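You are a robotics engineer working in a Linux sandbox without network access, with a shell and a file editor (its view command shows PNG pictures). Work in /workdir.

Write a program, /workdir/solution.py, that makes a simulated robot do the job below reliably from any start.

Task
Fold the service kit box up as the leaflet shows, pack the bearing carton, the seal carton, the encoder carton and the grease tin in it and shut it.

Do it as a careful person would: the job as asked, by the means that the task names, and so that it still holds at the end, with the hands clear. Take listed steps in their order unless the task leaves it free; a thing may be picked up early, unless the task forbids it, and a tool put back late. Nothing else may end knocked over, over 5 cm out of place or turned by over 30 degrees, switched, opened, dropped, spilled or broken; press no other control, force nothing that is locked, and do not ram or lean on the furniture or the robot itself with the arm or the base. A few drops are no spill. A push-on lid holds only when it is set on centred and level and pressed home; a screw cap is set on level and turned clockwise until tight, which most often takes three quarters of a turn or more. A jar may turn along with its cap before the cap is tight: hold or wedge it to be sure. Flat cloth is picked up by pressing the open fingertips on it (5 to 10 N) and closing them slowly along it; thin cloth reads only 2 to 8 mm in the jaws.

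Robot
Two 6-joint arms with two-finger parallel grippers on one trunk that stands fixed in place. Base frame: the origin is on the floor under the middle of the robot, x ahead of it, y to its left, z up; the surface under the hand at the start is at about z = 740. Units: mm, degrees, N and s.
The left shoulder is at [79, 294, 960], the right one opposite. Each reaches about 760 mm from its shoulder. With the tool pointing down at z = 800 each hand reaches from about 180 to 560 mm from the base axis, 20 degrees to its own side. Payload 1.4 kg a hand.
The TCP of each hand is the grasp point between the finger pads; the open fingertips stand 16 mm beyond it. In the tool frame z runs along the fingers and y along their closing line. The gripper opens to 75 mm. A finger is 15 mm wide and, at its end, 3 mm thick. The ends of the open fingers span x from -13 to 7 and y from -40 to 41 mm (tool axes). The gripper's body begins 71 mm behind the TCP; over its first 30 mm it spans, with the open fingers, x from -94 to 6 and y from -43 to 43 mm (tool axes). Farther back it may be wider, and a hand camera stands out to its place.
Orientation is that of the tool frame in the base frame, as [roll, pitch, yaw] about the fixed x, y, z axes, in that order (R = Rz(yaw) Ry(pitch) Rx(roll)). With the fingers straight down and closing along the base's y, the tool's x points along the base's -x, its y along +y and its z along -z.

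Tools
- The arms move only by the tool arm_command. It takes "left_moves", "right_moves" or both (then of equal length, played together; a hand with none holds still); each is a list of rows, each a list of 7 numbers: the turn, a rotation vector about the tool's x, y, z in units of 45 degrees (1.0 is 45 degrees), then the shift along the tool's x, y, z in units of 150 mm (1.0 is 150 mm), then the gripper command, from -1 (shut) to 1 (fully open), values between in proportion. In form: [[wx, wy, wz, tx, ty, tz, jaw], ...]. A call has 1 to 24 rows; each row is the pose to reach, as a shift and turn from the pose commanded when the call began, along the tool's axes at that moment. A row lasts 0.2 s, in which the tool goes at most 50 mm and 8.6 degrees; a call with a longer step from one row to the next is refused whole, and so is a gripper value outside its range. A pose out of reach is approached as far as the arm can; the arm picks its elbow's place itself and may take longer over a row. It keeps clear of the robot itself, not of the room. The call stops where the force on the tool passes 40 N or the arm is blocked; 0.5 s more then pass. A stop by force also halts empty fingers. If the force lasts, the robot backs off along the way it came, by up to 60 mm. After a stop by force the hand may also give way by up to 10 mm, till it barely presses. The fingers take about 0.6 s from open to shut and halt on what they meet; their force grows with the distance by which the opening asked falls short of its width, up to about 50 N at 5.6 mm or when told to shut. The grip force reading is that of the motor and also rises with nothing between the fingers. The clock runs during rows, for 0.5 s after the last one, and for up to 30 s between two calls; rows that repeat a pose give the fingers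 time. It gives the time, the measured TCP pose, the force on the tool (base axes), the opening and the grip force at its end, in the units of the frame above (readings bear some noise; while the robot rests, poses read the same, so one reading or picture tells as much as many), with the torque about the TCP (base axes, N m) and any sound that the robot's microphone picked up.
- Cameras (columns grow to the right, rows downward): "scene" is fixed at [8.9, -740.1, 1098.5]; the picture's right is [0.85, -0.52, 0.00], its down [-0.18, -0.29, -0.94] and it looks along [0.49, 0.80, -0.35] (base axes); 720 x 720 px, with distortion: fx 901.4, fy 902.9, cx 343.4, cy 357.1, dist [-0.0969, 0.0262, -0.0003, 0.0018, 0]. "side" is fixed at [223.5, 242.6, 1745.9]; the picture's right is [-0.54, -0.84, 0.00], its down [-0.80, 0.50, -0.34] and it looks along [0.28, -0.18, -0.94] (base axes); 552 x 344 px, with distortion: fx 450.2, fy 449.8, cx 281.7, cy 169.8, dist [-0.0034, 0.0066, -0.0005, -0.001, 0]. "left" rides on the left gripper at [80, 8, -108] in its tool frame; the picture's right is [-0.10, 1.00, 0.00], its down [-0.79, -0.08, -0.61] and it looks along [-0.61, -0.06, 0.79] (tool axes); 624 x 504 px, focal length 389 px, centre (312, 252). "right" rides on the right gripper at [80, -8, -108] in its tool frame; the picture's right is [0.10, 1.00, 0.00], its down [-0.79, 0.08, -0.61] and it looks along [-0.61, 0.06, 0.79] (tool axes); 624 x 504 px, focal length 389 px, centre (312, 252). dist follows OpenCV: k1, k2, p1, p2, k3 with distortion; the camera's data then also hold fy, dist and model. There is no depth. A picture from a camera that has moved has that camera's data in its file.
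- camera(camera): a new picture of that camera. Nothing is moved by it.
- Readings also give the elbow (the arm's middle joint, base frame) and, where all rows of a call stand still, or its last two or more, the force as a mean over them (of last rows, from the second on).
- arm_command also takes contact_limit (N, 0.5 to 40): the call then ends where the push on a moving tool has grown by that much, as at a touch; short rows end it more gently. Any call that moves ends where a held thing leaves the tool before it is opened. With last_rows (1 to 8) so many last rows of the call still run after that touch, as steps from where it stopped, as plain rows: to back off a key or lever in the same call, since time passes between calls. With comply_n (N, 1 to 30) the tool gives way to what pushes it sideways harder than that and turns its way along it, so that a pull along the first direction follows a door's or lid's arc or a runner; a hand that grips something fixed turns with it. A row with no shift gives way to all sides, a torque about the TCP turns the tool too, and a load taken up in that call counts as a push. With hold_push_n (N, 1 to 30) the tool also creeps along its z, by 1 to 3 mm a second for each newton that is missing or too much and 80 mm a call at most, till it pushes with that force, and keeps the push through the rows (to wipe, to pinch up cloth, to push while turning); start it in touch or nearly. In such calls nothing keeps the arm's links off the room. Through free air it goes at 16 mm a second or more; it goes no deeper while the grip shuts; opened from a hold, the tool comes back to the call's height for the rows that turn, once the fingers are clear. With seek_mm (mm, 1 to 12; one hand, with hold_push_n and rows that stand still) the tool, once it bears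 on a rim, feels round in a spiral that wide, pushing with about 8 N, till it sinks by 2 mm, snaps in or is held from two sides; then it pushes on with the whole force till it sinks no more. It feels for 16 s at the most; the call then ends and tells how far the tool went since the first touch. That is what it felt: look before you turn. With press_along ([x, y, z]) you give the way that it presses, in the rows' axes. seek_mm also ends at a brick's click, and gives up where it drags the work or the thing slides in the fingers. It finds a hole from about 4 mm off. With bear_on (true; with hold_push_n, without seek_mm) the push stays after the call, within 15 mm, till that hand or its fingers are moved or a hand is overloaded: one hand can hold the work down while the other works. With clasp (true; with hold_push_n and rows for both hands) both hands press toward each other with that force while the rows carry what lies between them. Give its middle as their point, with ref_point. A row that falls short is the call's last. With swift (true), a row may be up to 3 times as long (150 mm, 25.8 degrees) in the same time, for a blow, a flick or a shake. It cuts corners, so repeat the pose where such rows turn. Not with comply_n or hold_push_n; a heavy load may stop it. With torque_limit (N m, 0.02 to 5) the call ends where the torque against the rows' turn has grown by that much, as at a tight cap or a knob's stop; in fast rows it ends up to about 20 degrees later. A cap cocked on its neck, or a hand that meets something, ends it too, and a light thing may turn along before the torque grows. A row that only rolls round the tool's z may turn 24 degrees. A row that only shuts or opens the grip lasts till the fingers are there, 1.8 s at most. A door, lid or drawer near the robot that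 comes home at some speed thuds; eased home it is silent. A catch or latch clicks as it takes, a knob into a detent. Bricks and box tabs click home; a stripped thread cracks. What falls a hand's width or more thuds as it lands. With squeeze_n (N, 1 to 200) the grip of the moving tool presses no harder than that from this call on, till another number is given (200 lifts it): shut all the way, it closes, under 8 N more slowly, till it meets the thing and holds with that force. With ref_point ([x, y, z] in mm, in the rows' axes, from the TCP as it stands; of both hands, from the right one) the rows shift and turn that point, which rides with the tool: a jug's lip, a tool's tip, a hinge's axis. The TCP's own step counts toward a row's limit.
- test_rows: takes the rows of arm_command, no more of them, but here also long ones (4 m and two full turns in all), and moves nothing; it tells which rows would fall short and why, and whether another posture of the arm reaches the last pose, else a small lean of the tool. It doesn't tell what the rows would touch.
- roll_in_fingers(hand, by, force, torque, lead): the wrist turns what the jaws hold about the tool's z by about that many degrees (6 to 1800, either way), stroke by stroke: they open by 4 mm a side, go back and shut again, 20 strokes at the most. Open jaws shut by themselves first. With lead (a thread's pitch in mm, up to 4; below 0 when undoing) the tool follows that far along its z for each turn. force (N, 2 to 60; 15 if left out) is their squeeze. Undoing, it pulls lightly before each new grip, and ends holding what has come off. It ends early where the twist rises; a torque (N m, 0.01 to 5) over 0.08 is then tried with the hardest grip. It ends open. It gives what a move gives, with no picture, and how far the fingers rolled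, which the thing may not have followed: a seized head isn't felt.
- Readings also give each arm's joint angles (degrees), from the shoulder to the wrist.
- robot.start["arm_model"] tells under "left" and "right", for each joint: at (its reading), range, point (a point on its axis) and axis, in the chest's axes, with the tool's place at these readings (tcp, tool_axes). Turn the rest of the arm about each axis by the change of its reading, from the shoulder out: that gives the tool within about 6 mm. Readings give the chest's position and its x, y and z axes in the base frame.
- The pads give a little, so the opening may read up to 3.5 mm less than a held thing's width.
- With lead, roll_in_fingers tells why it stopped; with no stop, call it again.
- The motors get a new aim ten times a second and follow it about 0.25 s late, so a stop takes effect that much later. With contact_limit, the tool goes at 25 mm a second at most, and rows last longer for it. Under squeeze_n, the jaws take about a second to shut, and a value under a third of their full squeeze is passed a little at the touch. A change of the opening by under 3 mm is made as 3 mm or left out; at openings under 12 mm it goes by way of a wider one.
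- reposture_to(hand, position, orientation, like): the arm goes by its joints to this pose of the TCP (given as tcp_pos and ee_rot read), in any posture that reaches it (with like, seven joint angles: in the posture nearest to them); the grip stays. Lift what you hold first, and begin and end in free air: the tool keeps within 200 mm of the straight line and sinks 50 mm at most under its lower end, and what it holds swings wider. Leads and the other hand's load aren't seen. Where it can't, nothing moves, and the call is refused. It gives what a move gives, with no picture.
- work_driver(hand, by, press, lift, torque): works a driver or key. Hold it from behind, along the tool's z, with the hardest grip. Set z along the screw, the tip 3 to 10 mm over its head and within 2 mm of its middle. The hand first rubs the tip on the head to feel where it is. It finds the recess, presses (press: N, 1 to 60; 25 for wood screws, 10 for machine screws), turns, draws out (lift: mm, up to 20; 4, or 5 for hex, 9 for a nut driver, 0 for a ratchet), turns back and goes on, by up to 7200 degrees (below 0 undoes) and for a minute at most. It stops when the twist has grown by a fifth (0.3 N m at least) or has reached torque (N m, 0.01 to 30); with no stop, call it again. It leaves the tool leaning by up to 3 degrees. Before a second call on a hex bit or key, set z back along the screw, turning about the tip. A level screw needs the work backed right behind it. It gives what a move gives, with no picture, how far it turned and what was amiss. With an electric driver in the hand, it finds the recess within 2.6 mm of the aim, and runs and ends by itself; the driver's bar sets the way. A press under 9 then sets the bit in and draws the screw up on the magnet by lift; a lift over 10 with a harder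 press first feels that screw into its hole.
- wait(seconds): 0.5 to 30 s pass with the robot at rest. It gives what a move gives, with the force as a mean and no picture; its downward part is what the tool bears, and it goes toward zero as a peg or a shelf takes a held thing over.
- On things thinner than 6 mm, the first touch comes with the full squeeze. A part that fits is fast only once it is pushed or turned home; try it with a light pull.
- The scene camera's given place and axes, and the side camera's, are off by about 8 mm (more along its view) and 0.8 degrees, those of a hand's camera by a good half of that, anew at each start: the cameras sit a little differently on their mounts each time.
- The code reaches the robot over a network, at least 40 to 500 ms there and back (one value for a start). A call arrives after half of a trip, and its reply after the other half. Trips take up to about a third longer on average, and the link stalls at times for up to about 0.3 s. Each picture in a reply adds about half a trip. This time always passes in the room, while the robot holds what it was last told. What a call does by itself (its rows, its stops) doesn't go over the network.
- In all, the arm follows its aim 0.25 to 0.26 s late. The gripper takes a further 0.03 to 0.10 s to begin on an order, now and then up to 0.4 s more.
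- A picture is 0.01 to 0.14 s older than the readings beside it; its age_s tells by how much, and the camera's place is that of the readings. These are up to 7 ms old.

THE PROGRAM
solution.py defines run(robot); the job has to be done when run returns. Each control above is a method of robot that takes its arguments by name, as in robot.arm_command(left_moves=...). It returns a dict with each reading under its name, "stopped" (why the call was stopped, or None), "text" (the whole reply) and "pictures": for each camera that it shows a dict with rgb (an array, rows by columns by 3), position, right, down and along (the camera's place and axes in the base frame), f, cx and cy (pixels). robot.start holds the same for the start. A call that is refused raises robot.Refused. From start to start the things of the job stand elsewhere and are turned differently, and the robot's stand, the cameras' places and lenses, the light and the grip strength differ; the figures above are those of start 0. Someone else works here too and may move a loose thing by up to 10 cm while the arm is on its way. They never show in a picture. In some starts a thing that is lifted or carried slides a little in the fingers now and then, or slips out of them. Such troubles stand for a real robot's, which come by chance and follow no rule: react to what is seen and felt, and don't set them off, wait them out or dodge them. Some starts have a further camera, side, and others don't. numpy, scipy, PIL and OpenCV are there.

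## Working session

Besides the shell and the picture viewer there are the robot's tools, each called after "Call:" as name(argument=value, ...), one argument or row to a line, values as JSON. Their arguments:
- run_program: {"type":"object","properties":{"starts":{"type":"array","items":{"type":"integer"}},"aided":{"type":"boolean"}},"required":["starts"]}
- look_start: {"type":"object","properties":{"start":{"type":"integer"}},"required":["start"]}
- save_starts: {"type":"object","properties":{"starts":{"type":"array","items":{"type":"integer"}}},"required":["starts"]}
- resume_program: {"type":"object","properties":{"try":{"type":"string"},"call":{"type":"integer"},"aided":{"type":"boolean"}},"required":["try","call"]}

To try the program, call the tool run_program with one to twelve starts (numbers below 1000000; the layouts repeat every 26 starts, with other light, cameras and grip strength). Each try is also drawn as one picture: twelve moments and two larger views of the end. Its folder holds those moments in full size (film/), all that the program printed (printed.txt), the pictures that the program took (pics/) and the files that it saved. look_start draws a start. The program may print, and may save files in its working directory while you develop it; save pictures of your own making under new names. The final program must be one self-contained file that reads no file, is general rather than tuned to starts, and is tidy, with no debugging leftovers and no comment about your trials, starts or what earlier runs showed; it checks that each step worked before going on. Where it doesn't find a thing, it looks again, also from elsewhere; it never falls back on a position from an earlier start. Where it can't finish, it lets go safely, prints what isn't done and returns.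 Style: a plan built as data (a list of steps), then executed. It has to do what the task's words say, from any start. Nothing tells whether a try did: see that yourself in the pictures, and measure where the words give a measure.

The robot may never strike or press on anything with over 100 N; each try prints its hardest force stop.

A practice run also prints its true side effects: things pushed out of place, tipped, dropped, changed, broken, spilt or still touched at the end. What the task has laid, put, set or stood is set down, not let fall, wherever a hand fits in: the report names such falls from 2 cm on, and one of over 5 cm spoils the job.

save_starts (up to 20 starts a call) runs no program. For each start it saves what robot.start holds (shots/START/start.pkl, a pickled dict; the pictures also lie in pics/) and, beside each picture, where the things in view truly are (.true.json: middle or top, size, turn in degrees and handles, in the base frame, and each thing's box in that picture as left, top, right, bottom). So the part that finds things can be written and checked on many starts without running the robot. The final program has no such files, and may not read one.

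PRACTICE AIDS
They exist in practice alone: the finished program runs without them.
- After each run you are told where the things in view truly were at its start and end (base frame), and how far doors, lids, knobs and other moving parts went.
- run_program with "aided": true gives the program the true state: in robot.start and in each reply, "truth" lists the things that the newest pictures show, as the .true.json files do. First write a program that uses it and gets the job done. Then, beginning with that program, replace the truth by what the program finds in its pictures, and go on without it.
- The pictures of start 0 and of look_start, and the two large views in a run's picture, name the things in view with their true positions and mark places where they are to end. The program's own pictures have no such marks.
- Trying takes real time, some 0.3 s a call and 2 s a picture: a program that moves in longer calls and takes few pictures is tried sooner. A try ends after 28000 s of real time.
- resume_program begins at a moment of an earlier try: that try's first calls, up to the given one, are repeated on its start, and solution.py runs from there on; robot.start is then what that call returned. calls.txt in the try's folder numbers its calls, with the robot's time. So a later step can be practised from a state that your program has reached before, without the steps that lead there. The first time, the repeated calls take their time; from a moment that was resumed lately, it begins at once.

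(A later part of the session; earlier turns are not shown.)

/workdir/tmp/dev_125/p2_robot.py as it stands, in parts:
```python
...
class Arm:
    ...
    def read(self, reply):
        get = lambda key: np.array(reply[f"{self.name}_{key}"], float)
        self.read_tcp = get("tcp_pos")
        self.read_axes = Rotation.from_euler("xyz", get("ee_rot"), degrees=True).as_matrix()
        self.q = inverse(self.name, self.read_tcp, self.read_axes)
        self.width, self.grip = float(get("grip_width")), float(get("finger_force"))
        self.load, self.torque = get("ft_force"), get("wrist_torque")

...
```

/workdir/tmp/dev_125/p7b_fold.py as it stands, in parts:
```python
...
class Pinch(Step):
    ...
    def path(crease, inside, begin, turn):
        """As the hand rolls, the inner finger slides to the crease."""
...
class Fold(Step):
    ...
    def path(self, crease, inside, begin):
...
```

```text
truly, at the end (base frame, mm): service kit box middle [447.0, 3.0, 741.0], turned 1.0 degrees; seal carton middle [484.0, -25.0, 751.0], turned 91.0 degrees; encoder carton middle [403.0, 40.0, 752.0], turned -89.0 degrees; service kit box wall top middle [449.0, -75.0, 796.0], turned to 73.9 degrees (shut 90.0, open 0.0); service kit box left back ear middle [383.0, 80.0, 768.0], turned to 89.6 degrees (shut 90.0, open 0.0); service kit box back wall middle [445.0, 86.0, 768.0], turned to 87.8 degrees (shut 90.0, open 0.0); service kit box front wall middle [449.0, -78.0, 768.0], turned to 89.7 degrees (shut 90.0, open 0.0); service kit box inner wall middle [449.0, -71.0, 770.0], turned to 105.0 degrees (shut 90.0, open 0.0); service kit box lid flap middle [449.0, -67.0, 766.0], turned to 85.3 degrees (shut 90.0, open 0.0); service kit box right back ear middle [508.0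, 83.0, 768.0], turned to 89.9 degrees (shut 90.0, open 0.0); service kit box lid middle [447.0, 10.0, 791.0], turned to 94.5 degrees (shut 90.0, open 0.0); service kit box left lid wing middle [359.0, 6.0, 771.0], turned to 88.1 degrees (shut 90.0, open 0.0); service kit box left side middle [356.0, 1.0, 768.0], turned to 89.7 degrees (shut 90.0, open 0.0); service kit box right lid wing middle [533.0, 10.0, 771.0], turned to 93.8 degrees (shut 90.0, open 0.0); service kit box right side middle [539.0, 5.0, 768.0], turned to 89.7 degrees (shut 90.0, open 0.0)
truly, parts that move: service kit box left front ear turns from 90 (shut) to 0 (open) degrees: -0 at the start, -39.4 to 156.6 on the way, 89.6 at the end; service kit box left side turns from 90 (shut) to 0 (open) degrees: 0 at the start, 0 to 150.1 on the way, 89.7 at the end; service kit box wall top turns from 90 (shut) to 0 (open) degrees: -0 at the start, -0.8 to 79.5 on the way, 73.9 at the end; service kit box inner wall turns from 90 (shut) to 0 (open) degrees: -0 at the start, -0.4 to 125.3 on the way, 105 at the end; service kit box front wall turns from 90 (shut) to 0 (open) degrees: -0 at the start, -0.2 to 91 on the way, 89.7 at the end; service kit box lid flap turns from 90 (shut) to 0 (open) degrees: 0 at the start, 0 to 116.6 on the way, 85.3 at the end; service kit box left back ear turns from 90 (shut) to 0 (open) degrees: 0 at the start, -39.4 to 156.2 on the way, 89.6 at the end; service kit box left lid wing turns from 90 (shut) to 0 (open) degrees: 0 at the start, 0 to 154 on the way, 88.1 at the end
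The box is folded, packed and shut.

start 142: the program ran to its end; ended at 1740 s after 936 calls; force stops 1, the hardest at 40 N; side effects: none; picture: runs/127_start142/film.png
truly, at the start (base frame, mm): service kit box middle [373.0, 33.0, 741.0], turned 2.0 degrees; bearing carton middle [631.0, -111.0, 748.0], turned -131.0 degrees; service kit box inside top [373.0, 35.0, 743.0], turned 2.0 degrees; seal carton middle [333.0, -304.0, 748.0], turned -23.0 degrees; encoder carton middle [513.0, 360.0, 749.0], turned -12.0 degrees; grease tin middle [294.0, 548.0, 749.0], turned 152.0 degrees; service kit box lid flap middle [364.0, 343.0, 741.0], turned to 0.0 degrees (shut 90.0, open 0.0); service kit box left lid wing middle [260.0, 245.0, 741.0], turned to 0.0 degrees (shut 90.0, open 0.0); service kit box inner wall middle [378.0, -134.0, 741.0], turned to -0.0 degrees (shut 90.0, open 0.0); service kit box lid middle [367.0, 245.0, 741.0], turned to 0.0 degrees (shut 90.0, open 0.0); service kit box wall top middle [377.0, -105.0, 741.0], turned to -0.0 degrees (shut 90.0, open 0.0); service kit box front wall middle [376.0, -75.0, 741.0], turned to -0.0 degrees (shut 90.0, open 0.0); service kit box right lid wing middle [474.0, 251.0, 741.0], turned to 0.0 degrees (shut 90.0, open 0.0)
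truly, at the end (base frame, mm): service kit box middle [461.0, -45.0, 741.0], turned 14.0 degrees; bearing carton middle [427.0, -93.0, 751.0], turned 13.0 degrees; seal carton middle [505.0, -63.0, 751.0], turned -75.0 degrees; grease tin middle [491.0, 0.0, 752.0], turned -13.0 degrees; service kit box wall top middle [481.0, -121.0, 795.0], turned to 76.7 degrees (shut 90.0, open 0.0); service kit box front wall middle [481.0, -124.0, 768.0], turned to 89.6 degrees (shut 90.0, open 0.0); service kit box inner wall middle [480.0, -117.0, 770.0], turned to 102.3 degrees (shut 90.0, open 0.0); service kit box lid flap middle [479.0, -114.0, 766.0], turned to 87.9 degrees (shut 90.0, open 0.0); service kit box left side middle [372.0, -68.0, 768.0], turned to 89.5 degrees (shut 90.0, open 0.0); service kit box left lid wing middle [375.0, -64.0, 771.0], turned to 88.0 degrees (shut 90.0, open 0.0); service kit box lid middle [460.0, -40.0, 791.0], turned to 92.3 degrees (shut 90.0, open 0.0); service kit box back wall middle [441.0, 34.0, 768.0], turned to 90.1 degrees (shut 90.0, open 0.0); service kit box right lid wing middle [545.0, -21.0, 771.0], turned to 90.0 degrees (shut 90.0, open 0.0); service kit box right side middle [550.0, -22.0, 768.0], turned to 89.5 degrees (shut 90.0, open 0.0); box leaflet middle [740.0, 234.0, 873.0], turned -74.0 degrees
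truly, parts that move: service kit box lid flap turns from 90 (shut) to 0 (open) degrees: 0 at the start, 0 to 122.8 on the way, 87.9 at the end; service kit box left lid wing turns from 90 (shut) to 0 (open) degrees: 0 at the start, 0 to 156.2 on the way, 88 at the end; service kit box inner wall turns from 90 (shut) to 0 (open) degrees: -0 at the start, -0.5 to 124.9 on the way, 102.3 at the end; service kit box lid turns from 90 (shut) to 0 (open) degrees: 0 at the start, -1.2 to 92.3 on the way, 92.3 at the end; service kit box wall top turns from 90 (shut) to 0 (open) degrees: -0 at the start, -1.5 to 81 on the way, 76.7 at the end; service kit box front wall turns from 90 (shut) to 0 (open) degrees: -0 at the start, -0.2 to 90.8 on the way, 89.6 at the end; service kit box right lid wing turns from 90 (shut) to 0 (open) degrees: 0 at the start, 0 to 163.5 on the way, 90 at the end; service kit box back wall turns from 90 (shut) to 0 (open) degrees: -0 at the start, -2.4 to 90.5 on the way, 90.1 at the end
press side+: stopped in row 7 (right hand): the force on the tool passed its limit at 40 N (the readings are from after the stop); the commanded pose is now the measured one
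The box is folded, packed and shut.

start 143: the program ran to its end; ended at 2101 s after 1109 calls; force stops 0; side effects: none; picture: runs/127_start143/film.png
truly, at the start (base frame, mm): service kit box middle [534.0, 48.0, 741.0], turned 25.0 degrees; bearing carton middle [588.0, -228.0, 748.0], turned -158.0 degrees; service kit box inside top [533.0, 50.0, 743.0], turned 25.0 degrees; seal carton middle [730.0, -265.0, 748.0], turned -167.0 degrees; encoder carton middle [463.0, 500.0, 749.0], turned -108.0 degrees; grease tin middle [372.0, 420.0, 749.0], turned -127.0 degrees; service kit box left lid wing middle [347.0, 199.0, 741.0], turned to 0.0 degrees (shut 90.0, open 0.0); service kit box left side middle [426.0, -1.0, 741.0], turned to 0.0 degrees (shut 90.0, open 0.0); service kit box left back ear middle [382.0, 97.0, 741.0], turned to 0.0 degrees (shut 90.0, open 0.0); service kit box left front ear middle [471.0, -99.0, 741.0], turned to -0.0 degrees (shut 90.0, open 0.0); service kit box lid middle [446.0, 241.0, 741.0], turned to 0.0 degrees (shut 90.0, open 0.0); service kit box back wall middle [489.0, 147.0, 741.0], turned to -0.0 degrees (shut 90.0, open 0.0); service kit box lid flap middle [405.0, 330.0, 741.0], turned to 0.0 degrees (shut 90.0, open 0.0); service kit box front wall middle [579.0, -50.0, 741.0], turned to -0.0 degrees (shut 90.0, open 0.0); service kit box wall top middle [591.0, -77.0, 741.0], turned to -0.0 degrees (shut 90.0, open 0.0); service kit box inner wall middle [603.0, -104.0, 741.0], turned to -0.0 degrees (shut 90.0, open 0.0)
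truly, at the end (base frame, mm): service kit box middle [485.0, 45.0, 741.0], turned 2.0 degrees; bearing carton middle [442.0, 12.0, 751.0], turned -89.0 degrees; service kit box inside top [485.0, 46.0, 743.0], turned 2.0 degrees; seal carton middle [524.0, 14.0, 751.0], turned -88.0 degrees; encoder carton middle [440.0, 82.0, 752.0], turned 92.0 degrees; grease tin middle [526.0, 82.0, 752.0], turned 26.0 degrees; service kit box left back ear middle [420.0, 121.0, 768.0], turned to 89.5 degrees (shut 90.0, open 0.0); service kit box back wall middle [482.0, 127.0, 768.0], turned to 88.0 degrees (shut 90.0, open 0.0); service kit box left lid wing middle [398.0, 46.0, 771.0], turned to 89.4 degrees (shut 90.0, open 0.0); service kit box right back ear middle [544.0, 125.0, 768.0], turned to 90.1 degrees (shut 90.0, open 0.0); service kit box left side middle [394.0, 41.0, 768.0], turned to 89.6 degrees (shut 90.0, open 0.0); service kit box lid middle [485.0, 51.0, 791.0], turned to 94.2 degrees (shut 90.0, open 0.0); service kit box wall top middle [488.0, -34.0, 795.0], turned to 81.7 degrees (shut 90.0, open 0.0); service kit box front wall middle [488.0, -37.0, 768.0], turned to 89.5 degrees (shut 90.0, open 0.0); service kit box inner wall middle [488.0, -30.0, 769.0], turned to 97.4 degrees (shut 90.0, open 0.0); service kit box lid flap middle [488.0, -26.0, 766.0], turned to 85.6 degrees (shut 90.0, open 0.0)
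truly, parts that move: service kit box left lid wing turns from 90 (shut) to 0 (open) degrees: 0 at the start, 0 to 161.3 on the way, 89.4 at the end; service kit box left side turns from 90 (shut) to 0 (open) degrees: 0 at the start, 0 to 148.7 on the way, 89.6 at the end; service kit box left back ear turns from 90 (shut) to 0 (open) degrees: 0 at the start, -33.3 to 155.5 on the way, 89.5 at the end; service kit box left front ear turns from 90 (shut) to 0 (open) degrees: -0 at the start, -34 to 156.2 on the way, 89.6 at the end; service kit box lid turns from 90 (shut) to 0 (open) degrees: 0 at the start, -1 to 94.2 on the way, 94.2 at the end; service kit box back wall turns from 90 (shut) to 0 (open) degrees: -0 at the start, -2.1 to 90.5 on the way, 88 at the end; service kit box lid flap turns from 90 (shut) to 0 (open) degrees: 0 at the start, 0 to 121.9 on the way, 85.6 at the end; service kit box front wall turns from 90 (shut) to 0 (open) degrees: -0 at the start, -0.2 to 90.6 on the way, 89.5 at the end
The box is folded, packed and shut.

start 144: the program ran to its end; ended at 2000 s after 1060 calls; force stops 0; side effects: none; picture: runs/127_start144/film.png
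truly, at the start (base frame, mm): service kit box middle [469.0, -101.0, 741.0], turned -8.0 degrees; bearing carton middle [482.0, -379.0, 748.0], turned 46.0 degrees; service kit box inside top [470.0, -99.0, 743.0], turned -8.0 degrees; seal carton middle [766.0, -225.0, 748.0], turned -146.0 degrees; encoder carton middle [486.0, 433.0, 749.0], turned -159.0 degrees; grease tin middle [501.0, 300.0, 749.0], turned 55.0 degrees; service kit box left front ear middle [337.0, -190.0, 741.0], turned to -0.0 degrees (shut 90.0, open 0.0); service kit box left lid wing middle [394.0, 127.0, 741.0], turned to 0.0 degrees (shut 90.0, open 0.0); service kit box left side middle [352.0, -84.0, 741.0], turned to 0.0 degrees (shut 90.0, open 0.0); service kit box front wall middle [454.0, -208.0, 741.0], turned to -0.0 degrees (shut 90.0, open 0.0); service kit box left back ear middle [368.0, 22.0, 741.0], turned to 0.0 degrees (shut 90.0, open 0.0); service kit box wall top middle [450.0, -238.0, 741.0], turned to -0.0 degrees (shut 90.0, open 0.0); service kit box inner wall middle [445.0, -267.0, 741.0], turned to -0.0 degrees (shut 90.0, open 0.0); service kit box lid middle [500.0, 108.0, 741.0], turned to 0.0 degrees (shut 90.0, open 0.0); service kit box back wall middle [485.0, 6.0, 741.0], turned to -0.0 degrees (shut 90.0, open 0.0); service kit box right front ear middle [571.0, -224.0, 741.0], turned to -0.0 degrees (shut 90.0, open 0.0)
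truly, at the end (base frame, mm): service kit box middle [428.0, 5.0, 741.0], turned 15.0 degrees; bearing carton middle [392.0, -37.0, 751.0], turned -165.0 degrees; seal carton middle [473.0, -19.0, 751.0], turned -76.0 degrees; grease tin middle [458.0, 52.0, 752.0], turned -65.0 degrees; service kit box back wall middle [407.0, 85.0, 768.0], turned to 87.8 degrees (shut 90.0, open 0.0); service kit box wall top middle [449.0, -71.0, 795.0], turned to 82.6 degrees (shut 90.0, open 0.0); service kit box front wall middle [450.0, -74.0, 768.0], turned to 89.5 degrees (shut 90.0, open 0.0); service kit box inner wall middle [448.0, -67.0, 769.0], turned to 96.6 degrees (shut 90.0, open 0.0); service kit box lid flap middle [447.0, -63.0, 766.0], turned to 85.1 degrees (shut 90.0, open 0.0); service kit box left side middle [340.0, -19.0, 768.0], turned to 89.7 degrees (shut 90.0, open 0.0); service kit box lid middle [426.0, 12.0, 791.0], turned to 94.7 degrees (shut 90.0, open 0.0); service kit box left lid wing middle [343.0, -13.0, 771.0], turned to 88.4 degrees (shut 90.0, open 0.0); service kit box right lid wing middle [510.0, 32.0, 771.0], turned to 93.6 degrees (shut 90.0, open 0.0); service kit box right side middle [517.0, 29.0, 768.0], turned to 89.7 degrees (shut 90.0, open 0.0)
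truly, parts that move: service kit box left front ear turns from 90 (shut) to 0 (open) degrees: -0 at the start, -34.2 to 156.6 on the way, 89.6 at the end; service kit box left lid wing turns from 90 (shut) to 0 (open) degrees: 0 at the start, 0 to 161 on the way, 88.4 at the end; service kit box left side turns from 90 (shut) to 0 (open) degrees: 0 at the start, 0 to 148.7 on the way, 89.7 at the end; service kit box front wall turns from 90 (shut) to 0 (open) degrees: -0 at the start, -0.2 to 90.6 on the way, 89.5 at the end; service kit box left back ear turns from 90 (shut) to 0 (open) degrees: 0 at the start, -34.1 to 156.4 on the way, 89.5 at the end; service kit box wall top turns from 90 (shut) to 0 (open) degrees: -0 at the start, -1.6 to 89 on the way, 82.6 at the end; service kit box inner wall turns from 90 (shut) to 0 (open) degrees: -0 at the start, -0.4 to 125.5 on the way, 96.6 at the end; service kit box lid turns from 90 (shut) to 0 (open) degrees: 0 at the start, -0.7 to 94.7 on the way, 94.7 at the end
The box is folded, packed and shut.

start 146: the program ran to its end; ended at 2318 s after 1115 calls; force stops 0; side effects: none; picture: runs/127_start146/film.png
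truly, at the start (base frame, mm): service kit box middle [457.0, -97.0, 741.0], turned 16.0 degrees; bearing carton middle [314.0, -314.0, 748.0], turned -46.0 degrees; service kit box inside top [456.0, -96.0, 743.0], turned 16.0 degrees; seal carton middle [444.0, -500.0, 748.0], turned 89.0 degrees; encoder carton middle [329.0, 366.0, 749.0], turned -92.0 degrees; grease tin middle [468.0, 282.0, 749.0], turned -173.0 degrees; service kit box left lid wing middle [295.0, 80.0, 741.0], turned to 0.0 degrees (shut 90.0, open 0.0); service kit box left side middle [343.0, -130.0, 741.0], turned to 0.0 degrees (shut 90.0, open 0.0); service kit box left front ear middle [373.0, -233.0, 741.0], turned to -0.0 degrees (shut 90.0, open 0.0); service kit box left back ear middle [314.0, -26.0, 741.0], turned to 0.0 degrees (shut 90.0, open 0.0); service kit box lid middle [399.0, 106.0, 741.0], turned to 0.0 degrees (shut 90.0, open 0.0); service kit box lid flap middle [372.0, 201.0, 741.0], turned to 0.0 degrees (shut 90.0, open 0.0); service kit box back wall middle [427.0, 7.0, 741.0], turned to -0.0 degrees (shut 90.0, open 0.0); service kit box front wall middle [486.0, -201.0, 741.0], turned to -0.0 degrees (shut 90.0, open 0.0); service kit box wall top middle [494.0, -230.0, 741.0], turned to -0.0 degrees (shut 90.0, open 0.0); service kit box inner wall middle [502.0, -259.0, 741.0], turned to -0.0 degrees (shut 90.0, open 0.0)
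truly, at the end (base frame, mm): service kit box middle [390.0, -78.0, 741.0], turned 0.0 degrees; bearing carton middle [343.0, -106.0, 751.0], turned 90.0 degrees; service kit box inside top [390.0, -76.0, 743.0], turned 0.0 degrees; seal carton middle [428.0, -103.0, 751.0], turned -90.0 degrees; encoder carton middle [348.0, -40.0, 752.0], turned 90.0 degrees; grease tin middle [429.0, -40.0, 752.0], turned 97.0 degrees; service kit box wall top middle [390.0, -156.0, 795.0], turned to 75.1 degrees (shut 90.0, open 0.0); service kit box front wall middle [390.0, -159.0, 768.0], turned to 89.7 degrees (shut 90.0, open 0.0); service kit box inner wall middle [390.0, -152.0, 770.0], turned to 103.9 degrees (shut 90.0, open 0.0); service kit box lid flap middle [390.0, -148.0, 766.0], turned to 85.2 degrees (shut 90.0, open 0.0); service kit box lid middle [390.0, -70.0, 791.0], turned to 94.6 degrees (shut 90.0, open 0.0); service kit box left side middle [298.0, -77.0, 768.0], turned to 89.7 degrees (shut 90.0, open 0.0); service kit box left lid wing middle [303.0, -73.0, 771.0], turned to 91.5 degrees (shut 90.0, open 0.0); service kit box right lid wing middle [476.0, -73.0, 771.0], turned to 93.0 degrees (shut 90.0, open 0.0); service kit box right side middle [482.0, -78.0, 768.0], turned to 89.7 degrees (shut 90.0, open 0.0); service kit box back wall middle [390.0, 5.0, 768.0], turned to 87.8 degrees (shut 90.0, open 0.0)
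truly, parts that move: service kit box left lid wing turns from 90 (shut) to 0 (open) degrees: 0 at the start, 0 to 164.3 on the way, 91.5 at the end; service kit box left side turns from 90 (shut) to 0 (open) degrees: 0 at the start, 0 to 147.3 on the way, 89.7 at the end; service kit box left front ear turns from 90 (shut) to 0 (open) degrees: -0 at the start, -28.7 to 155.8 on the way, 89.6 at the end; service kit box left back ear turns from 90 (shut) to 0 (open) degrees: 0 at the start, -28.7 to 155.8 on the way, 89.7 at the end; service kit box lid turns from 90 (shut) to 0 (open) degrees: 0 at the start, -0.8 to 94.6 on the way, 94.6 at the end; service kit box lid flap turns from 90 (shut) to 0 (open) degrees: 0 at the start, 0 to 127.5 on the way, 85.2 at the end; service kit box back wall turns from 90 (shut) to 0 (open) degrees: -0 at the start, -1.7 to 90.5 on the way, 87.8 at the end; service kit box front wall turns from 90 (shut) to 0 (open) degrees: -0 at the start, -0.2 to 90.6 on the way, 89.7 at the end
pinch side+: the fingers did not close on it
The box is folded, packed and shut.

start 147: the program ran to its end; ended at 2038 s after 997 calls; force stops 0; side effects: none; picture: runs/127_start147/film.png
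truly, at the start (base frame, mm): service kit box middle [391.0, -77.0, 741.0], turned 0.0 degrees; bearing carton middle [302.0, -438.0, 748.0], turned 109.0 degrees; service kit box inside top [391.0, -75.0, 743.0], turned 0.0 degrees; seal carton middle [438.0, -441.0, 748.0], turned -105.0 degrees; encoder carton middle [551.0, 367.0, 749.0], turned 67.0 degrees; grease tin middle [265.0, 311.0, 749.0], turned 45.0 degrees; service kit box left back ear middle [273.0, 31.0, 741.0], turned to 0.0 degrees (shut 90.0, open 0.0); service kit box left lid wing middle [284.0, 138.0, 741.0], turned to 0.0 degrees (shut 90.0, open 0.0); service kit box back wall middle [391.0, 31.0, 741.0], turned to -0.0 degrees (shut 90.0, open 0.0); service kit box left front ear middle [272.0, -184.0, 741.0], turned to -0.0 degrees (shut 90.0, open 0.0); service kit box lid middle [391.0, 134.0, 741.0], turned to 0.0 degrees (shut 90.0, open 0.0); service kit box left side middle [272.0, -76.0, 741.0], turned to 0.0 degrees (shut 90.0, open 0.0); service kit box front wall middle [390.0, -185.0, 741.0], turned to -0.0 degrees (shut 90.0, open 0.0); service kit box wall top middle [390.0, -215.0, 741.0], turned to -0.0 degrees (shut 90.0, open 0.0); service kit box inner wall middle [390.0, -244.0, 741.0], turned to -0.0 degrees (shut 90.0, open 0.0); service kit box lid flap middle [391.0, 233.0, 741.0], turned to 0.0 degrees (shut 90.0, open 0.0)
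truly, at the end (base frame, mm): service kit box middle [413.0, -4.0, 741.0], turned 14.0 degrees; grease tin middle [445.0, 37.0, 752.0], turned -61.0 degrees; service kit box wall top middle [431.0, -80.0, 795.0], turned to 74.7 degrees (shut 90.0, open 0.0); service kit box back wall middle [393.0, 76.0, 768.0], turned to 87.8 degrees (shut 90.0, open 0.0); service kit box front wall middle [432.0, -84.0, 768.0], turned to 89.7 degrees (shut 90.0, open 0.0); service kit box inner wall middle [431.0, -77.0, 770.0], turned to 104.3 degrees (shut 90.0, open 0.0); service kit box right back ear middle [455.0, 87.0, 768.0], turned to 89.9 degrees (shut 90.0, open 0.0); service kit box left back ear middle [334.0, 57.0, 768.0], turned to 89.5 degrees (shut 90.0, open 0.0); service kit box lid flap middle [429.0, -72.0, 767.0], turned to 85.4 degrees (shut 90.0, open 0.0); service kit box left side middle [324.0, -26.0, 768.0], turned to 89.6 degrees (shut 90.0, open 0.0); service kit box left lid wing middle [327.0, -21.0, 771.0], turned to 88.1 degrees (shut 90.0, open 0.0); service kit box lid middle [411.0, 3.0, 792.0], turned to 94.4 degrees (shut 90.0, open 0.0); service kit box right lid wing middle [495.0, 21.0, 771.0], turned to 93.2 degrees (shut 90.0, open 0.0); service kit box right side middle [502.0, 18.0, 768.0], turned to 89.6 degrees (shut 90.0, open 0.0)
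truly, parts that move: service kit box left back ear turns from 90 (shut) to 0 (open) degrees: 0 at the start, -20.9 to 155.9 on the way, 89.5 at the end; service kit box left lid wing turns from 90 (shut) to 0 (open) degrees: 0 at the start, 0 to 154.8 on the way, 88.1 at the end; service kit box back wall turns from 90 (shut) to 0 (open) degrees: -0 at the start, -1.9 to 90.5 on the way, 87.8 at the end; service kit box left front ear turns from 90 (shut) to 0 (open) degrees: -0 at the start, -21 to 156.2 on the way, 89.6 at the end; service kit box lid turns from 90 (shut) to 0 (open) degrees: 0 at the start, -0.9 to 94.4 on the way, 94.4 at the end; service kit box left side turns from 90 (shut) to 0 (open) degrees: 0 at the start, 0 to 143.7 on the way, 89.6 at the end; service kit box front wall turns from 90 (shut) to 0 (open) degrees: -0 at the start, -0.3 to 90.6 on the way, 89.7 at the end; service kit box wall top turns from 90 (shut) to 0 (open) degrees: -0 at the start, -0.9 to 79.7 on the way, 74.7 at the end
peel back: the right arm was stopped on its way
peel back: the right arm was stopped on its way
The box is folded, packed and shut.

start 148: the program ran to its end; ended at 1829 s after 1051 calls; force stops 2, the hardest at 40 N; side effects: none; picture: runs/127_start148/film.png
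truly, at the start (base frame, mm): service kit box middle [416.0, -52.0, 741.0], turned -27.0 degrees; bearing carton middle [467.0, -306.0, 748.0], turned 104.0 degrees; service kit box inside top [416.0, -50.0, 743.0], turned -27.0 degrees; seal carton middle [620.0, -286.0, 748.0], turned 110.0 degrees; encoder carton middle [412.0, 479.0, 749.0], turned 24.0 degrees; grease tin middle [404.0, 397.0, 749.0], turned -37.0 degrees; service kit box left back ear middle [360.0, 98.0, 741.0], turned to 0.0 degrees (shut 90.0, open 0.0); service kit box left lid wing middle [419.0, 188.0, 741.0], turned to 0.0 degrees (shut 90.0, open 0.0); service kit box left side middle [311.0, 3.0, 741.0], turned to -0.0 degrees (shut 90.0, open 0.0); service kit box back wall middle [465.0, 44.0, 741.0], turned to -0.0 degrees (shut 90.0, open 0.0); service kit box lid middle [513.0, 136.0, 741.0], turned to -0.0 degrees (shut 90.0, open 0.0); service kit box left front ear middle [261.0, -93.0, 741.0], turned to -0.0 degrees (shut 90.0, open 0.0); service kit box lid flap middle [558.0, 223.0, 741.0], turned to 0.0 degrees (shut 90.0, open 0.0); service kit box front wall middle [366.0, -148.0, 741.0], turned to -0.0 degrees (shut 90.0, open 0.0); service kit box inner wall middle [338.0, -201.0, 741.0], turned to 0.0 degrees (shut 90.0, open 0.0); service kit box right back ear middle [570.0, -11.0, 741.0], turned to 0.0 degrees (shut 90.0, open 0.0)
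truly, at the end (base frame, mm): service kit box middle [390.0, -41.0, 741.0], turned 0.0 degrees; bearing carton middle [344.0, -76.0, 751.0], turned -90.0 degrees; service kit box inside top [390.0, -40.0, 743.0], turned 0.0 degrees; seal carton middle [425.0, -72.0, 751.0], turned -180.0 degrees; encoder carton middle [347.0, -9.0, 752.0], turned -90.0 degrees; grease tin middle [430.0, -7.0, 752.0], turned -141.0 degrees; service kit box wall top middle [390.0, -120.0, 795.0], turned to 74.9 degrees (shut 90.0, open 0.0); service kit box front wall middle [390.0, -123.0, 768.0], turned to 89.7 degrees (shut 90.0, open 0.0); service kit box inner wall middle [390.0, -116.0, 770.0], turned to 104.0 degrees (shut 90.0, open 0.0); service kit box lid flap middle [390.0, -113.0, 766.0], turned to 87.8 degrees (shut 90.0, open 0.0); service kit box lid middle [390.0, -36.0, 791.0], turned to 92.4 degrees (shut 90.0, open 0.0); service kit box left lid wing middle [303.0, -39.0, 771.0], turned to 91.0 degrees (shut 90.0, open 0.0); service kit box left side middle [298.0, -42.0, 768.0], turned to 89.5 degrees (shut 90.0, open 0.0); service kit box left back ear middle [327.0, 37.0, 768.0], turned to 89.6 degrees (shut 90.0, open 0.0); service kit box back wall middle [389.0, 40.0, 768.0], turned to 89.9 degrees (shut 90.0, open 0.0); service kit box right back ear middle [452.0, 37.0, 768.0], turned to 89.6 degrees (shut 90.0, open 0.0)
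truly, parts that move: service kit box left back ear turns from 90 (shut) to 0 (open) degrees: 0 at the start, -41.7 to 156.2 on the way, 89.6 at the end; service kit box left lid wing turns from 90 (shut) to 0 (open) degrees: 0 at the start, 0 to 165.6 on the way, 91 at the end; service kit box left side turns from 90 (shut) to 0 (open) degrees: -0 at the start, -0 to 151 on the way, 89.5 at the end; service kit box back wall turns from 90 (shut) to 0 (open) degrees: -0 at the start, -1.9 to 90.5 on the way, 89.9 at the end; service kit box lid turns from 90 (shut) to 0 (open) degrees: -0 at the start, -0.7 to 92.4 on the way, 92.4 at the end; service kit box left front ear turns from 90 (shut) to 0 (open) degrees: -0 at the start, -41.8 to 156 on the way, 89.6 at the end; service kit box lid flap turns from 90 (shut) to 0 (open) degrees: 0 at the start, 0 to 125.5 on the way, 87.8 at the end; service kit box front wall turns from 90 (shut) to 0 (open) degrees: -0 at the start, -0.2 to 91.1 on the way, 89.7 at the end
pack encoder carton: it has moved
pack encoder carton: stopped in row 3 (left hand): the held thing left the tool; the commanded pose is now the measured one
pack encoder carton: the fingers did not close on it
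The box is folded, packed and shut.
```

```bash
cd /workdir; cat tmp/t20.py; python3 tmp/t20.py 127_start145 127_start149 127_start126 127_start127 127_start128 127_start129 127_start142 127_start143 127_start144 127_start146 127_start147 127_start148; cat dev/p7d_lid.py
```

```text
# the last picture in which all four colours are seen close together, before the lid is shut
import sys,glob,os,cv2,numpy as np,json
sys.path.insert(0,'/workdir'); 
import importlib.util
sp=importlib.util.spec_from_file_location('S','/workdir/tmp/final_125.py'); S=importlib.util.module_from_spec(sp); sys.modules['S']=S; sp.loader.exec_module(S)
sys.path.insert(0,'/workdir/dev'); import util
tiles=[]
for run in sys.argv[1:]:
    fs=sorted(glob.glob(f'/workdir/runs/{run}/pics/*.png'),key=lambda f:int(os.path.basename(f).split('_')[0]))
    best=(0,fs[-1])
    for f in [f for f in fs if 'left' in f or 'right' in f][-14:]:
        name='left' if 'left' in f else 'right'
        v=S.View(name,util.loadpic(f),{}); n=min(v.kinds[k].sum() for k in S.SIZES)
        best=max(best,(n,f))
    im=cv2.resize(cv2.imread(best[1]),(416,336)); cv2.putText(im,run[4:]+' '+os.path.basename(best[1]),(5,18),0,.55,(0,255,255),2); tiles.append(im)
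tiles+=[0*tiles[0]]*(-len(tiles)%4)
cv2.imwrite('/workdir/tmp/o.png',np.vstack([np.hstack(tiles[k:k+4]) for k in range(0,len(tiles),4)]))


# ------------------------------------------------------------------ the lid

class LidStep(Step):
    """The helping hand holds the box by a wall, at its front."""

    def touched(self):
        return family("back")

    def creases(self):
        return {"back": (0, 45), "lid": (0, 15)}

    def progress(self, job):
        return lid_slope(job.box)

    def spoilt(self, job):
        return self.progress(job) < 7

    def helpers(self, job, box):
        return hold_ways(box, {"front": (-40, 0, 40), "side+": (-48,), "side-": (-48,)})

    def act(self, job, worker, helper):
        grip = hold(job, helper)
        job.move(helper.hand, replace(grip, force=-12 * EZ))
        job.approach(worker)
        self.work(job, worker)
        release(job, helper.hand, grip)
        job.look(worker.hand, helper.hand, folds=self.creases())


class Peel(LidStep):
    """Take the lid off the table by its flap."""

    def prepare(self, job):
        """A back ear that has been knocked out would lock the back wall, and a wing that leans out would miss the box."""
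        for name in ("back ear+", "back ear-", "wing+", "wing-") * (self.tries < 2):
            job.review({name: (55, 105)})
            if job.box.angles[name] < 79:
                raise Trouble(f"the {name} stands in its way")

    @staticmethod
    def path(box, crease, end):
        shapes = [box.folded({"back": back, "lid": min(back / 2, 10), "flap": box.angles["flap"] - min(back / 4, 5)})
                  for back in np.linspace(box.angles["back"], end, 8)]
        return [wall_grip(crease, shape, 0) for shape in shapes]

    def workers(self, job, box):
        ways = []
        for (hand, crease, cost), end in product(stances(box, "flap", (-25, 0, 25)), (55, 48, 42)):
            path = self.path(box, crease, end)
            goals = [drawn_back(path[0], 55), drawn_back(path[0], 0), path[-1], drawn_back(path[2], 55)]
            ways.append(Way(hand, goals, cost + (55 - end) / 8 * (1 + self.tries), (crease, end)))
        return ways

    def work(self, job, way):
        hand, path = way.hand, self.path(job.box, *way.detail)
        shift = job.aim(hand, drawn_back(path[0], 35))
        job.move(hand, path[0].shifted(shift, jaw=36), step=20)
        job.move(hand, path[0].shifted(shift), hold=3, squeeze_n=20)
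        job.move(hand, *path)
        job.aim(hand, path[-1], 3)
        job.move(hand, *path[:1:-1], *(drawn_back(path[2], by) for by in (0, 0, 55)))


# The lid's way: the back wall's angle and the lid's, how far along the lid the leading fingertip is,
# the hand's roll, its opening and its push. At the end the other finger stands behind the back wall.
LID_WAY = np.array([(8, 0, 125, -70, 0, 0), (20, 2, 124, -70, 0, 0.5), (32, 6, 120, -70, 0, 1), (50, 9, 100, -66, 0, 1.5),
                    (75, 10, 78, -58, 0, 2), (91, 14, 62, -48, 0, 2.5), (90, 30, 60, -42, OPEN, 2.5), (90, 45, 60, -38, OPEN, 3),
                    (90, 68, 60, -38, OPEN, 3.5), (90, 90, 60, -34, OPEN, 6)])
LOWEST_LID = 14.0  # the least slope under which the hand fits; a lower lid is wedged up
FLEX = 0.4  # mm that a fingertip yields to each newton without the readings showing it


def lid_slope(box):
    return box.angles["back"] + box.angles["lid"]


def lid_goal(box, crease, slope):
    """The leading fingertip on the lid's outer face, when the lid has turned this far in all."""
    back, lid, along, roll, jaw, push = (np.interp(slope, LID_WAY[:, :2].sum(1), column) for column in LID_WAY.T)
    crease, shape = crease.on(box), box.folded({"back": back, "lid": lid})
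    off = np.interp(slope, (8, 22, 38, 140, 150), (17, 11, 4, 3.5, 1.5))
    point = shape.on("lid", crease.stance[0], LID_V + along, FLEX * push - off)
    return Goal(point, crease.axes(roll), jaw, vec(0, crease.camera * jaw / 2, TIP), push * crease.ray(slope + 90))


def push_ways(box, end):
    ways = []
    for hand, crease, _ in stances(box, "back", (-30, 0, 30), (-40, -25, -10, 10, 25, 40)):
        goals = [lid_goal(box, crease, slope) for slope in np.linspace(max(lid_slope(box), LOWEST_LID), end, 5)]
        behind = goals[0].slack().shifted(85 * crease.out)
        ways.append(Way(hand, [behind] + goals, (abs(crease.lean) + abs(crease.stance[0])) / 60, crease))
    return ways


def push_lid(job, way, begin, end, shifts):
    """It goes slowly while the jaws open, since they lag behind the arm."""
    for slope in [s for s in (30, 50, 70, 88, 104, 120, 135, 144, 150, 155) if begin + 3 < s <= end]:
        goal = lid_goal(job.box, way.detail, slope)
        job.track({way.hand: goal}, shifts, step=5 if goal.jaw > job.arms[way.hand].jaw else 20)
        job.note("  slope %.0f" % slope, shifts[way.hand].round(), job.arms[way.hand].load.round(), job.spy.angles())


def get_under_lid(job, way):
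    first = lid_goal(job.box, way.detail, max(lid_slope(job.box), LOWEST_LID))
    job.move(way.hand, first.shifted(job.aim(way.hand, first.slack().shifted(85 * way.detail.out), 2) - 3 * EZ))


def leave_lid(job, way, begin):
    """Go back with the lid as it springs open."""
    back = [lid_goal(job.box, way.detail, slope).slack() for slope in (120, 104, 85, 70, 55, 40) if slope < begin]
    job.move(way.hand, *back, back[-1].shifted(70 * way.detail.out))


class Raise(LidStep):
    """Push the lid up till the back wall stands, which sets its crease."""

    def workers(self, job, box):
        return push_ways(box, 104)

    def rank_helpers(self, job, ways, box):
        return job.plan(ways, box.folded({"back": 90, "lid": 18}))

    def work(self, job, way):
        get_under_lid(job, way)
        push_lid(job, way, lid_slope(job.box), 104, {way.hand: np.zeros(3)})
        leave_lid(job, way, 104)


class Shut(Step):
    """One hand pushes the lid over. The other one first keeps the box from sliding, then steers the flap in."""
    LEAN = 54.0
    # The lid's slope, the flap's angle, the push on the flap, the slope that the lid is pushed to, and the added press on it.
    TUCKING = ((152, 76, 1, 149, 0), (153, 88, 3.5, 149, 0), (154, 100, 6, 148, 0), (154, 108, 7.5, 148.5, 0), (154, 108, 7.5, 150, 0),
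               (158, 108, 7.5, 154, 0), (162, 107, 7.5, 159, 0), (166, 104, 7, 163, 1), (168, 103, 7, 165, 2), (171, 96, 4, 168, 2))

    def done(self, job):
        """Only the flap's hold inside the front wall keeps the lid down."""
        return lid_slope(job.box) > 175

    def touched(self):
        return family("back")

    def creases(self):
        return {"back": (20, 95), "lid": (0, 95)}

    def from_front(self, box, v, height, push=0.0):
        """The open hand leans so far that its fingers' sloping edges stand upright."""
        return Goal(box.at(0, v, height), tool_axes(box.yaw - 90, self.LEAN), OPEN, vec(-5, 0, TIP), push * box.axes[:, 1])

    def on_flap(self, box, slope, flap, push):
        """The fingertips on the flap's outer face. The push takes the lid back till its wings meet the ears."""
        shape = box.folded({"back": 90 - min(push, 4), "lid": slope - 90 + min(push, 4), "flap": flap})
        _, v, height = (shape.on("flap", 0, FLAP_V + np.interp(slope, (158, 166), (33, 27)), FLEX * push - CARD / 2) - box.at(0, 0)) @ box.axes
        return self.from_front(box, v, max(height, 63), push)

    def workers(self, job, box):
        return push_ways(box, 160)

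    def helpers(self, job, box):
        goals = [self.from_front(box, v, height) for v, height in ((-116, 39), (-81, 39), (-61, 76))]
        return [Way(hand, goals) for hand in HANDS]

    def rank_helpers(self, job, ways, box):
        return job.plan(ways, box, family("back"))

    def tuck(self, job, worker, front, shift):
        """Bend the flap in, lower it behind the front wall, and press the lid home if it has gone in."""
        box, rear, ahead, seen = job.box, worker.hand, -job.box.axes[:, 1], lid_slope(job.box)
        shifts = {rear: shift, front: job.aim(front, self.on_flap(box, seen + 1, box.angles["flap"], 0).shifted(18 * ahead))}
        for slope, flap, push, pushed_to, press in self.TUCKING:
            on_flap = self.on_flap(box, max(slope + (seen - 150) * np.clip((166 - slope) / 12, 0, 1), seen), flap, push)
            on_lid = lid_goal(box, worker.detail, pushed_to)
            on_lid = replace(on_lid, force=on_lid.force + 0.5 * push * ahead - press * EZ)
            job.track({front: on_flap, rear: on_lid}, shifts, 0.5, step=10)
            job.note("  tuck", slope, flap, [job.miss(h, g).round() for h, g in ((front, on_flap), (rear, on_lid))], [job.arms[h].load.round() for h in (front, rear)], job.spy.angles())
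        free, home = on_flap.slack().shifted(shifts[front]), job.miss(rear, on_lid)[2] > -7
        at = lambda slope, by=shifts[rear]: lid_goal(box, worker.detail, slope).shifted(by)
        job.follow({front: [free, free.shifted(40 * ahead + 6 * EZ)], rear: [at(172) if home else at(161, shift)]}, step=12)
        if home:
            job.move(rear, at(180), step=12, hold=3)
        job.follow({front: [self.from_front(box, -125, 100)], rear: [at(150, shift)]}, step=12)

    def check(self, job, *hands):
        """See whether the lid stays down, and else how it and its flap stand."""
        flap = job.box.angles["flap"]
        job.belief.assume([FOLD["flap"]], 88, 12.0)
        job.look(*hands, folds={"back": (70, 95), "lid": (35, 95)})
        if not self.done(job):
            job.belief.assume([FOLD["flap"]], min(flap, 65), 10.0)
            job.look(*hands, folds={"flap": (45, 80)})
        return self.done(job)

    def act(self, job, worker, helper):
        front, rear, shifts = helper.hand, worker.hand, {worker.hand: np.zeros(3)}
        job.approach(helper)
        ahead, stop = -job.box.axes[:, 1], self.from_front(job.box, -HALF_V + 1, 39)
        job.move(front, stop.shifted(job.aim(front, stop.shifted(10 * ahead)) - ahead), step=8)
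        job.approach(worker)
        get_under_lid(job, worker)
        push_lid(job, worker, lid_slope(job.box), 135, shifts)
        job.move(front, job.arms[front].goal.shifted(25 * ahead), self.from_front(job.box, -112, 100))
        push_lid(job, worker, 135, 150, shifts)
        job.look(front, folds={"back": (80, 95), "lid": (25, 80)})
        job.ck()
        for _ in range(4):
            if lid_slope(job.box) < 141:
                leave_lid(job, worker, 135)
                raise Trouble("the lid did not come down far enough")
            self.tuck(job, worker, front, shifts[rear])
            if self.check(job, front):
                break
        job.move(rear, job.arms[rear].goal.slack().shifted(50 * EZ - 30 * ahead))
        if not self.check(job, front, rear):
            raise Trouble("it did not stay shut")
```

View /workdir/runs/127_start126/film.png

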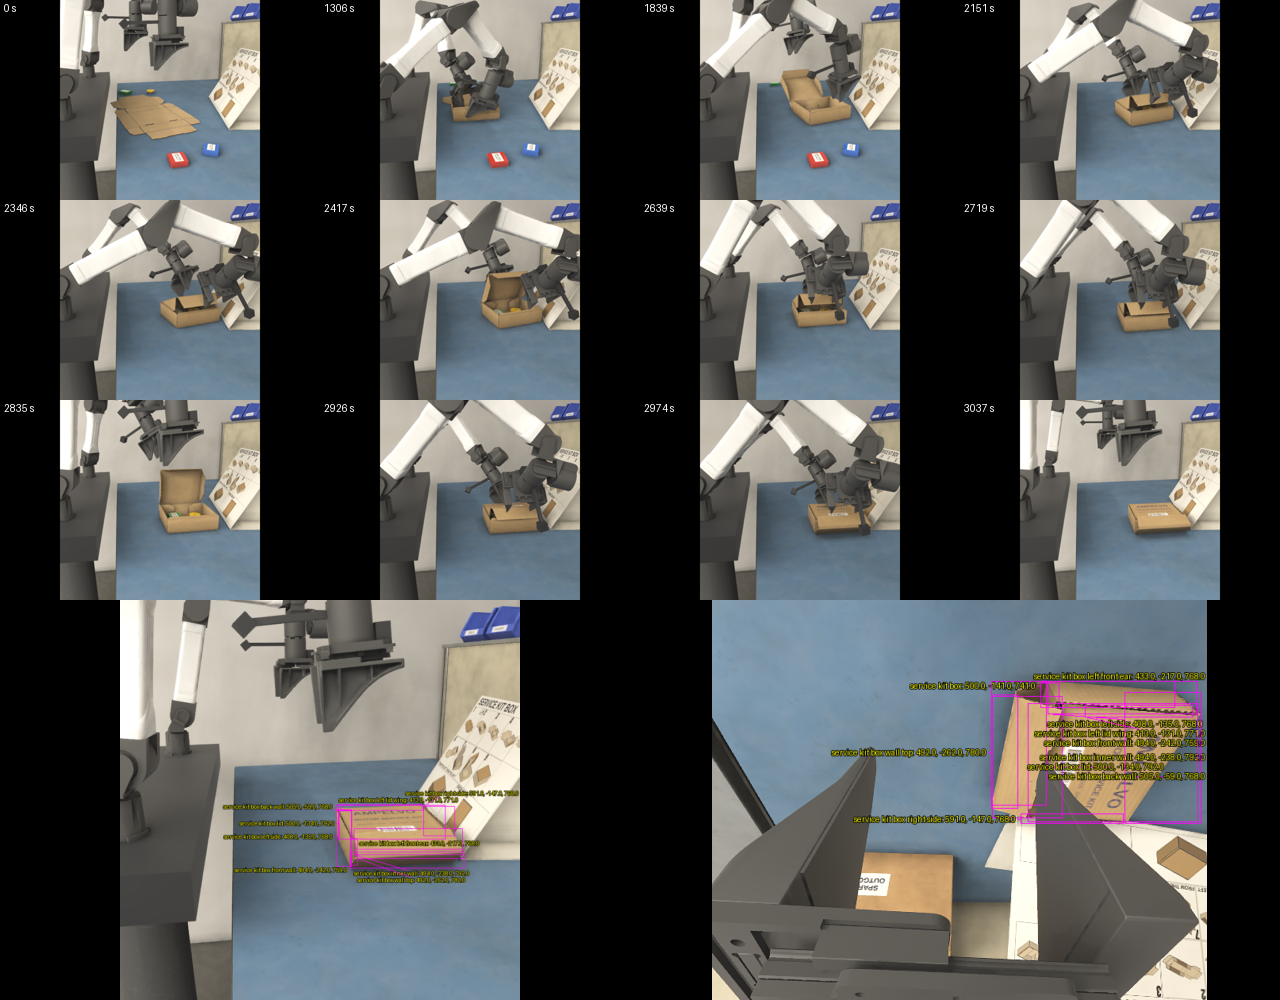

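View /workdir/tmp/o.png

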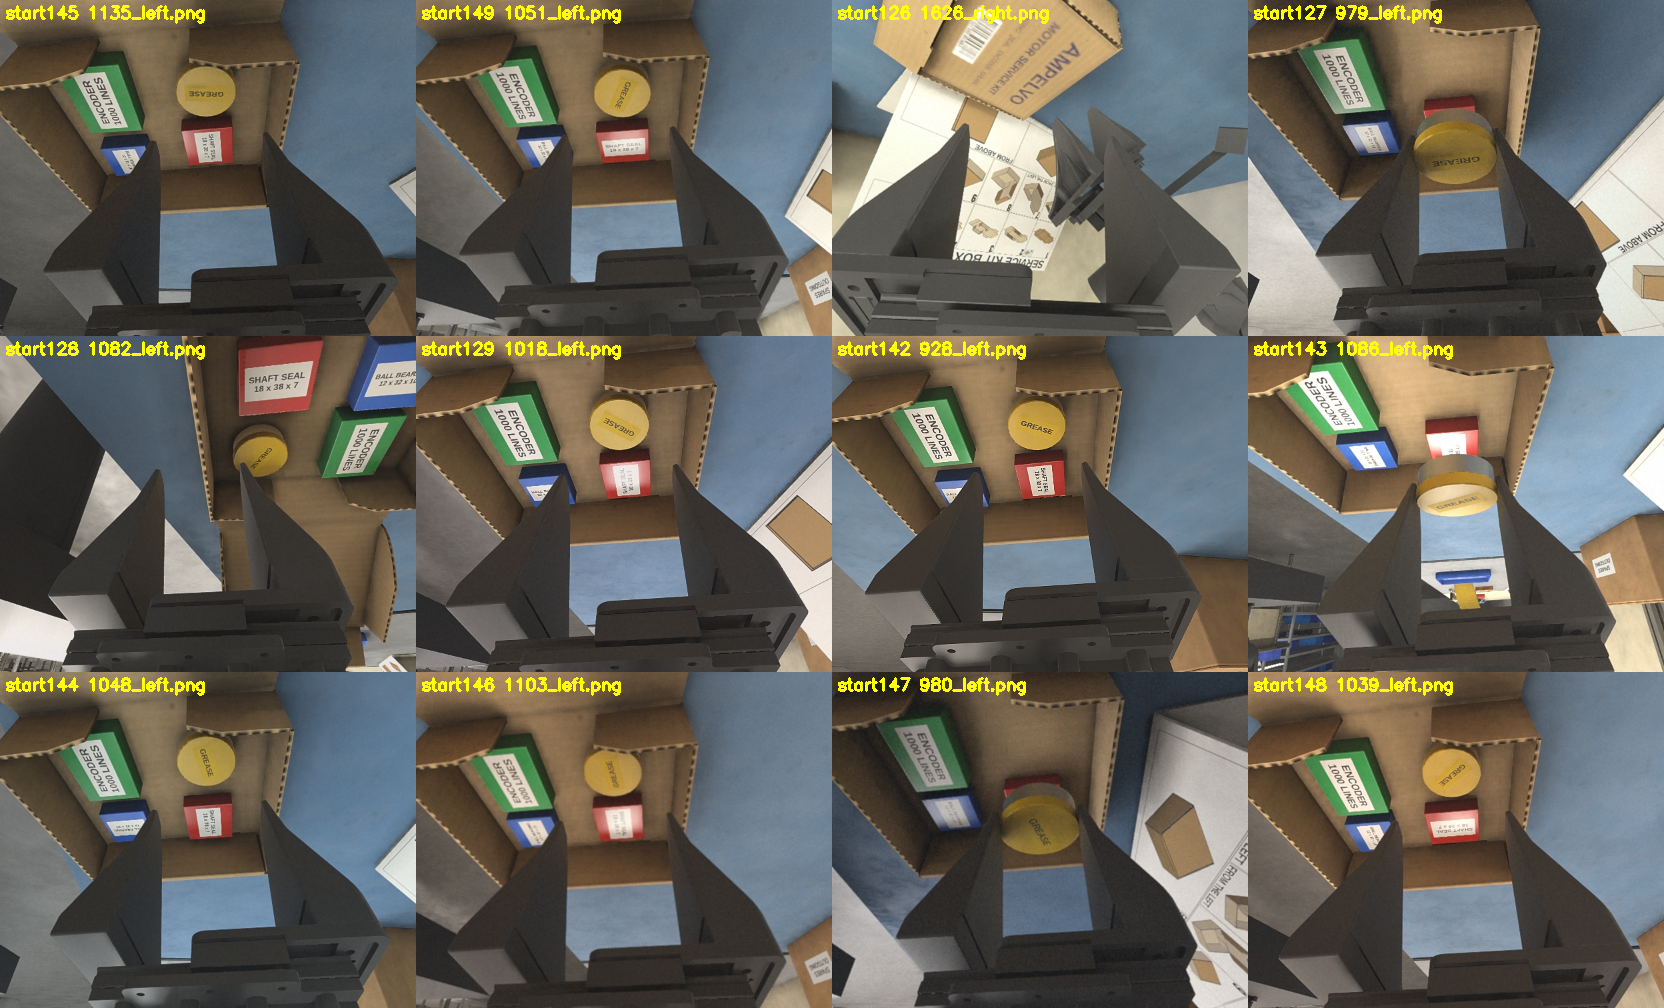

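```bash
cd /workdir; python3 - <<'EOF'
import glob,os,cv2,numpy as np
d='runs/127_start126'
fs=sorted(glob.glob(d+'/pics/*.png'),key=lambda f:int(os.path.basename(f).split('_')[0]))
print(len(fs),[os.path.basename(f)[:-4] for f in fs][-150:])
L=open(d+'/calls.txt').read().splitlines()
print(len(L)); print([l for l in L if 'camera' in l][-150:][::6])
EOF
ls runs/127_start126
```

```text
383 ['1031_right', '1039_right', '1047_right', '1050_scene', '1051_side', '1052_left', '1053_right', '1056_right', '1065_right', '1072_right', '1075_scene', '1076_side', '1077_left', '1078_right', '1081_left', '1089_left', '1097_left', '1100_scene', '1101_side', '1102_left', '1103_right', '1105_left', '1113_left', '1121_left', '1126_right', '1132_left', '1144_right', '1145_scene', '1161_right', '1162_scene', '1163_right', '1164_scene', '1180_right', '1181_scene', '1182_right', '1183_scene', '1198_right', '1199_scene', '1200_right', '1201_scene', '1216_right', '1217_scene', '1218_right', '1219_scene', '1221_right', '1222_left', '1223_scene', '1224_right', '1225_left', '1226_scene', '1234_scene', '1235_side', '1236_left', '1240_right', '1246_left', '1256_right', '1257_scene', '1273_right', '1274_scene', '1275_right', '1276_scene', '1292_right', '1293_scene', '1294_right', '1295_scene', '1311_right', '1312_scene', '1313_right', '1314_scene', '1330_right', '1331_scene', '1332_right', '1333_scene', '1335_right', '1336_left', '1337_scene', '1338_right', '1339_left', '1340_scene', '1348_scene', '1349_side', '1350_left', '1354_right', '1360_left', '1370_right', '1371_scene', '1380_scene', '1381_side', '1382_left', '1387_right', '1398_right', '1399_scene', '1400_side', '1402_right', '1408_left', '1418_right', '1419_scene', '1434_right', '1435_scene', '1436_right', '1437_scene', '1452_right', '1453_scene',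 '1454_right', '1455_scene', '1471_right', '1472_scene', '1473_right', '1474_scene', '1489_right', '1490_scene', '1491_right', '1492_scene', '1494_right', '1495_left', '1496_scene', '1497_right', '1498_left', '1499_scene', '1507_scene', '1508_side', '1509_left', '1513_right', '1519_left', '1528_right', '1529_scene', '1538_scene', '1539_side', '1540_left', '1544_right', '1550_left', '1560_right', '1561_scene', '1577_right', '1578_scene', '1579_right', '1580_scene', '1596_right', '1597_scene', '1598_right', '1599_scene', '1616_right', '1617_scene', '1618_side', '1620_right', '1621_left', '1622_scene', '1624_scene', '1625_side', '1626_right']
1591
['990 1923.2 s camera', '1012 1949.5 s camera', '1036 1987.3 s camera', '1060 2026.7 s camera', '1085 2070.2 s camera', '1122 2124.2 s camera', '1157 2169.5 s camera', '1177 2201.8 s camera', '1184 2216.2 s camera', '1205 2279.8 s camera', '1235 2320.1 s camera', '1271 2366.8 s camera', '1292 2401.4 s camera', '1299 2416.9 s camera', '1329 2497.5 s camera', '1357 2587.9 s camera', '1378 2618.1 s camera', '1412 2666.6 s camera', '1433 2700.1 s camera', '1454 2728.4 s camera', '1467 2757.2 s camera', '1497 2835.2 s camera', '1520 2897.3 s camera', '1556 2947.1 s camera', '1579 2995.5 s camera']
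calls.txt
film
film.png
pics
printed.txt
solution.py
```

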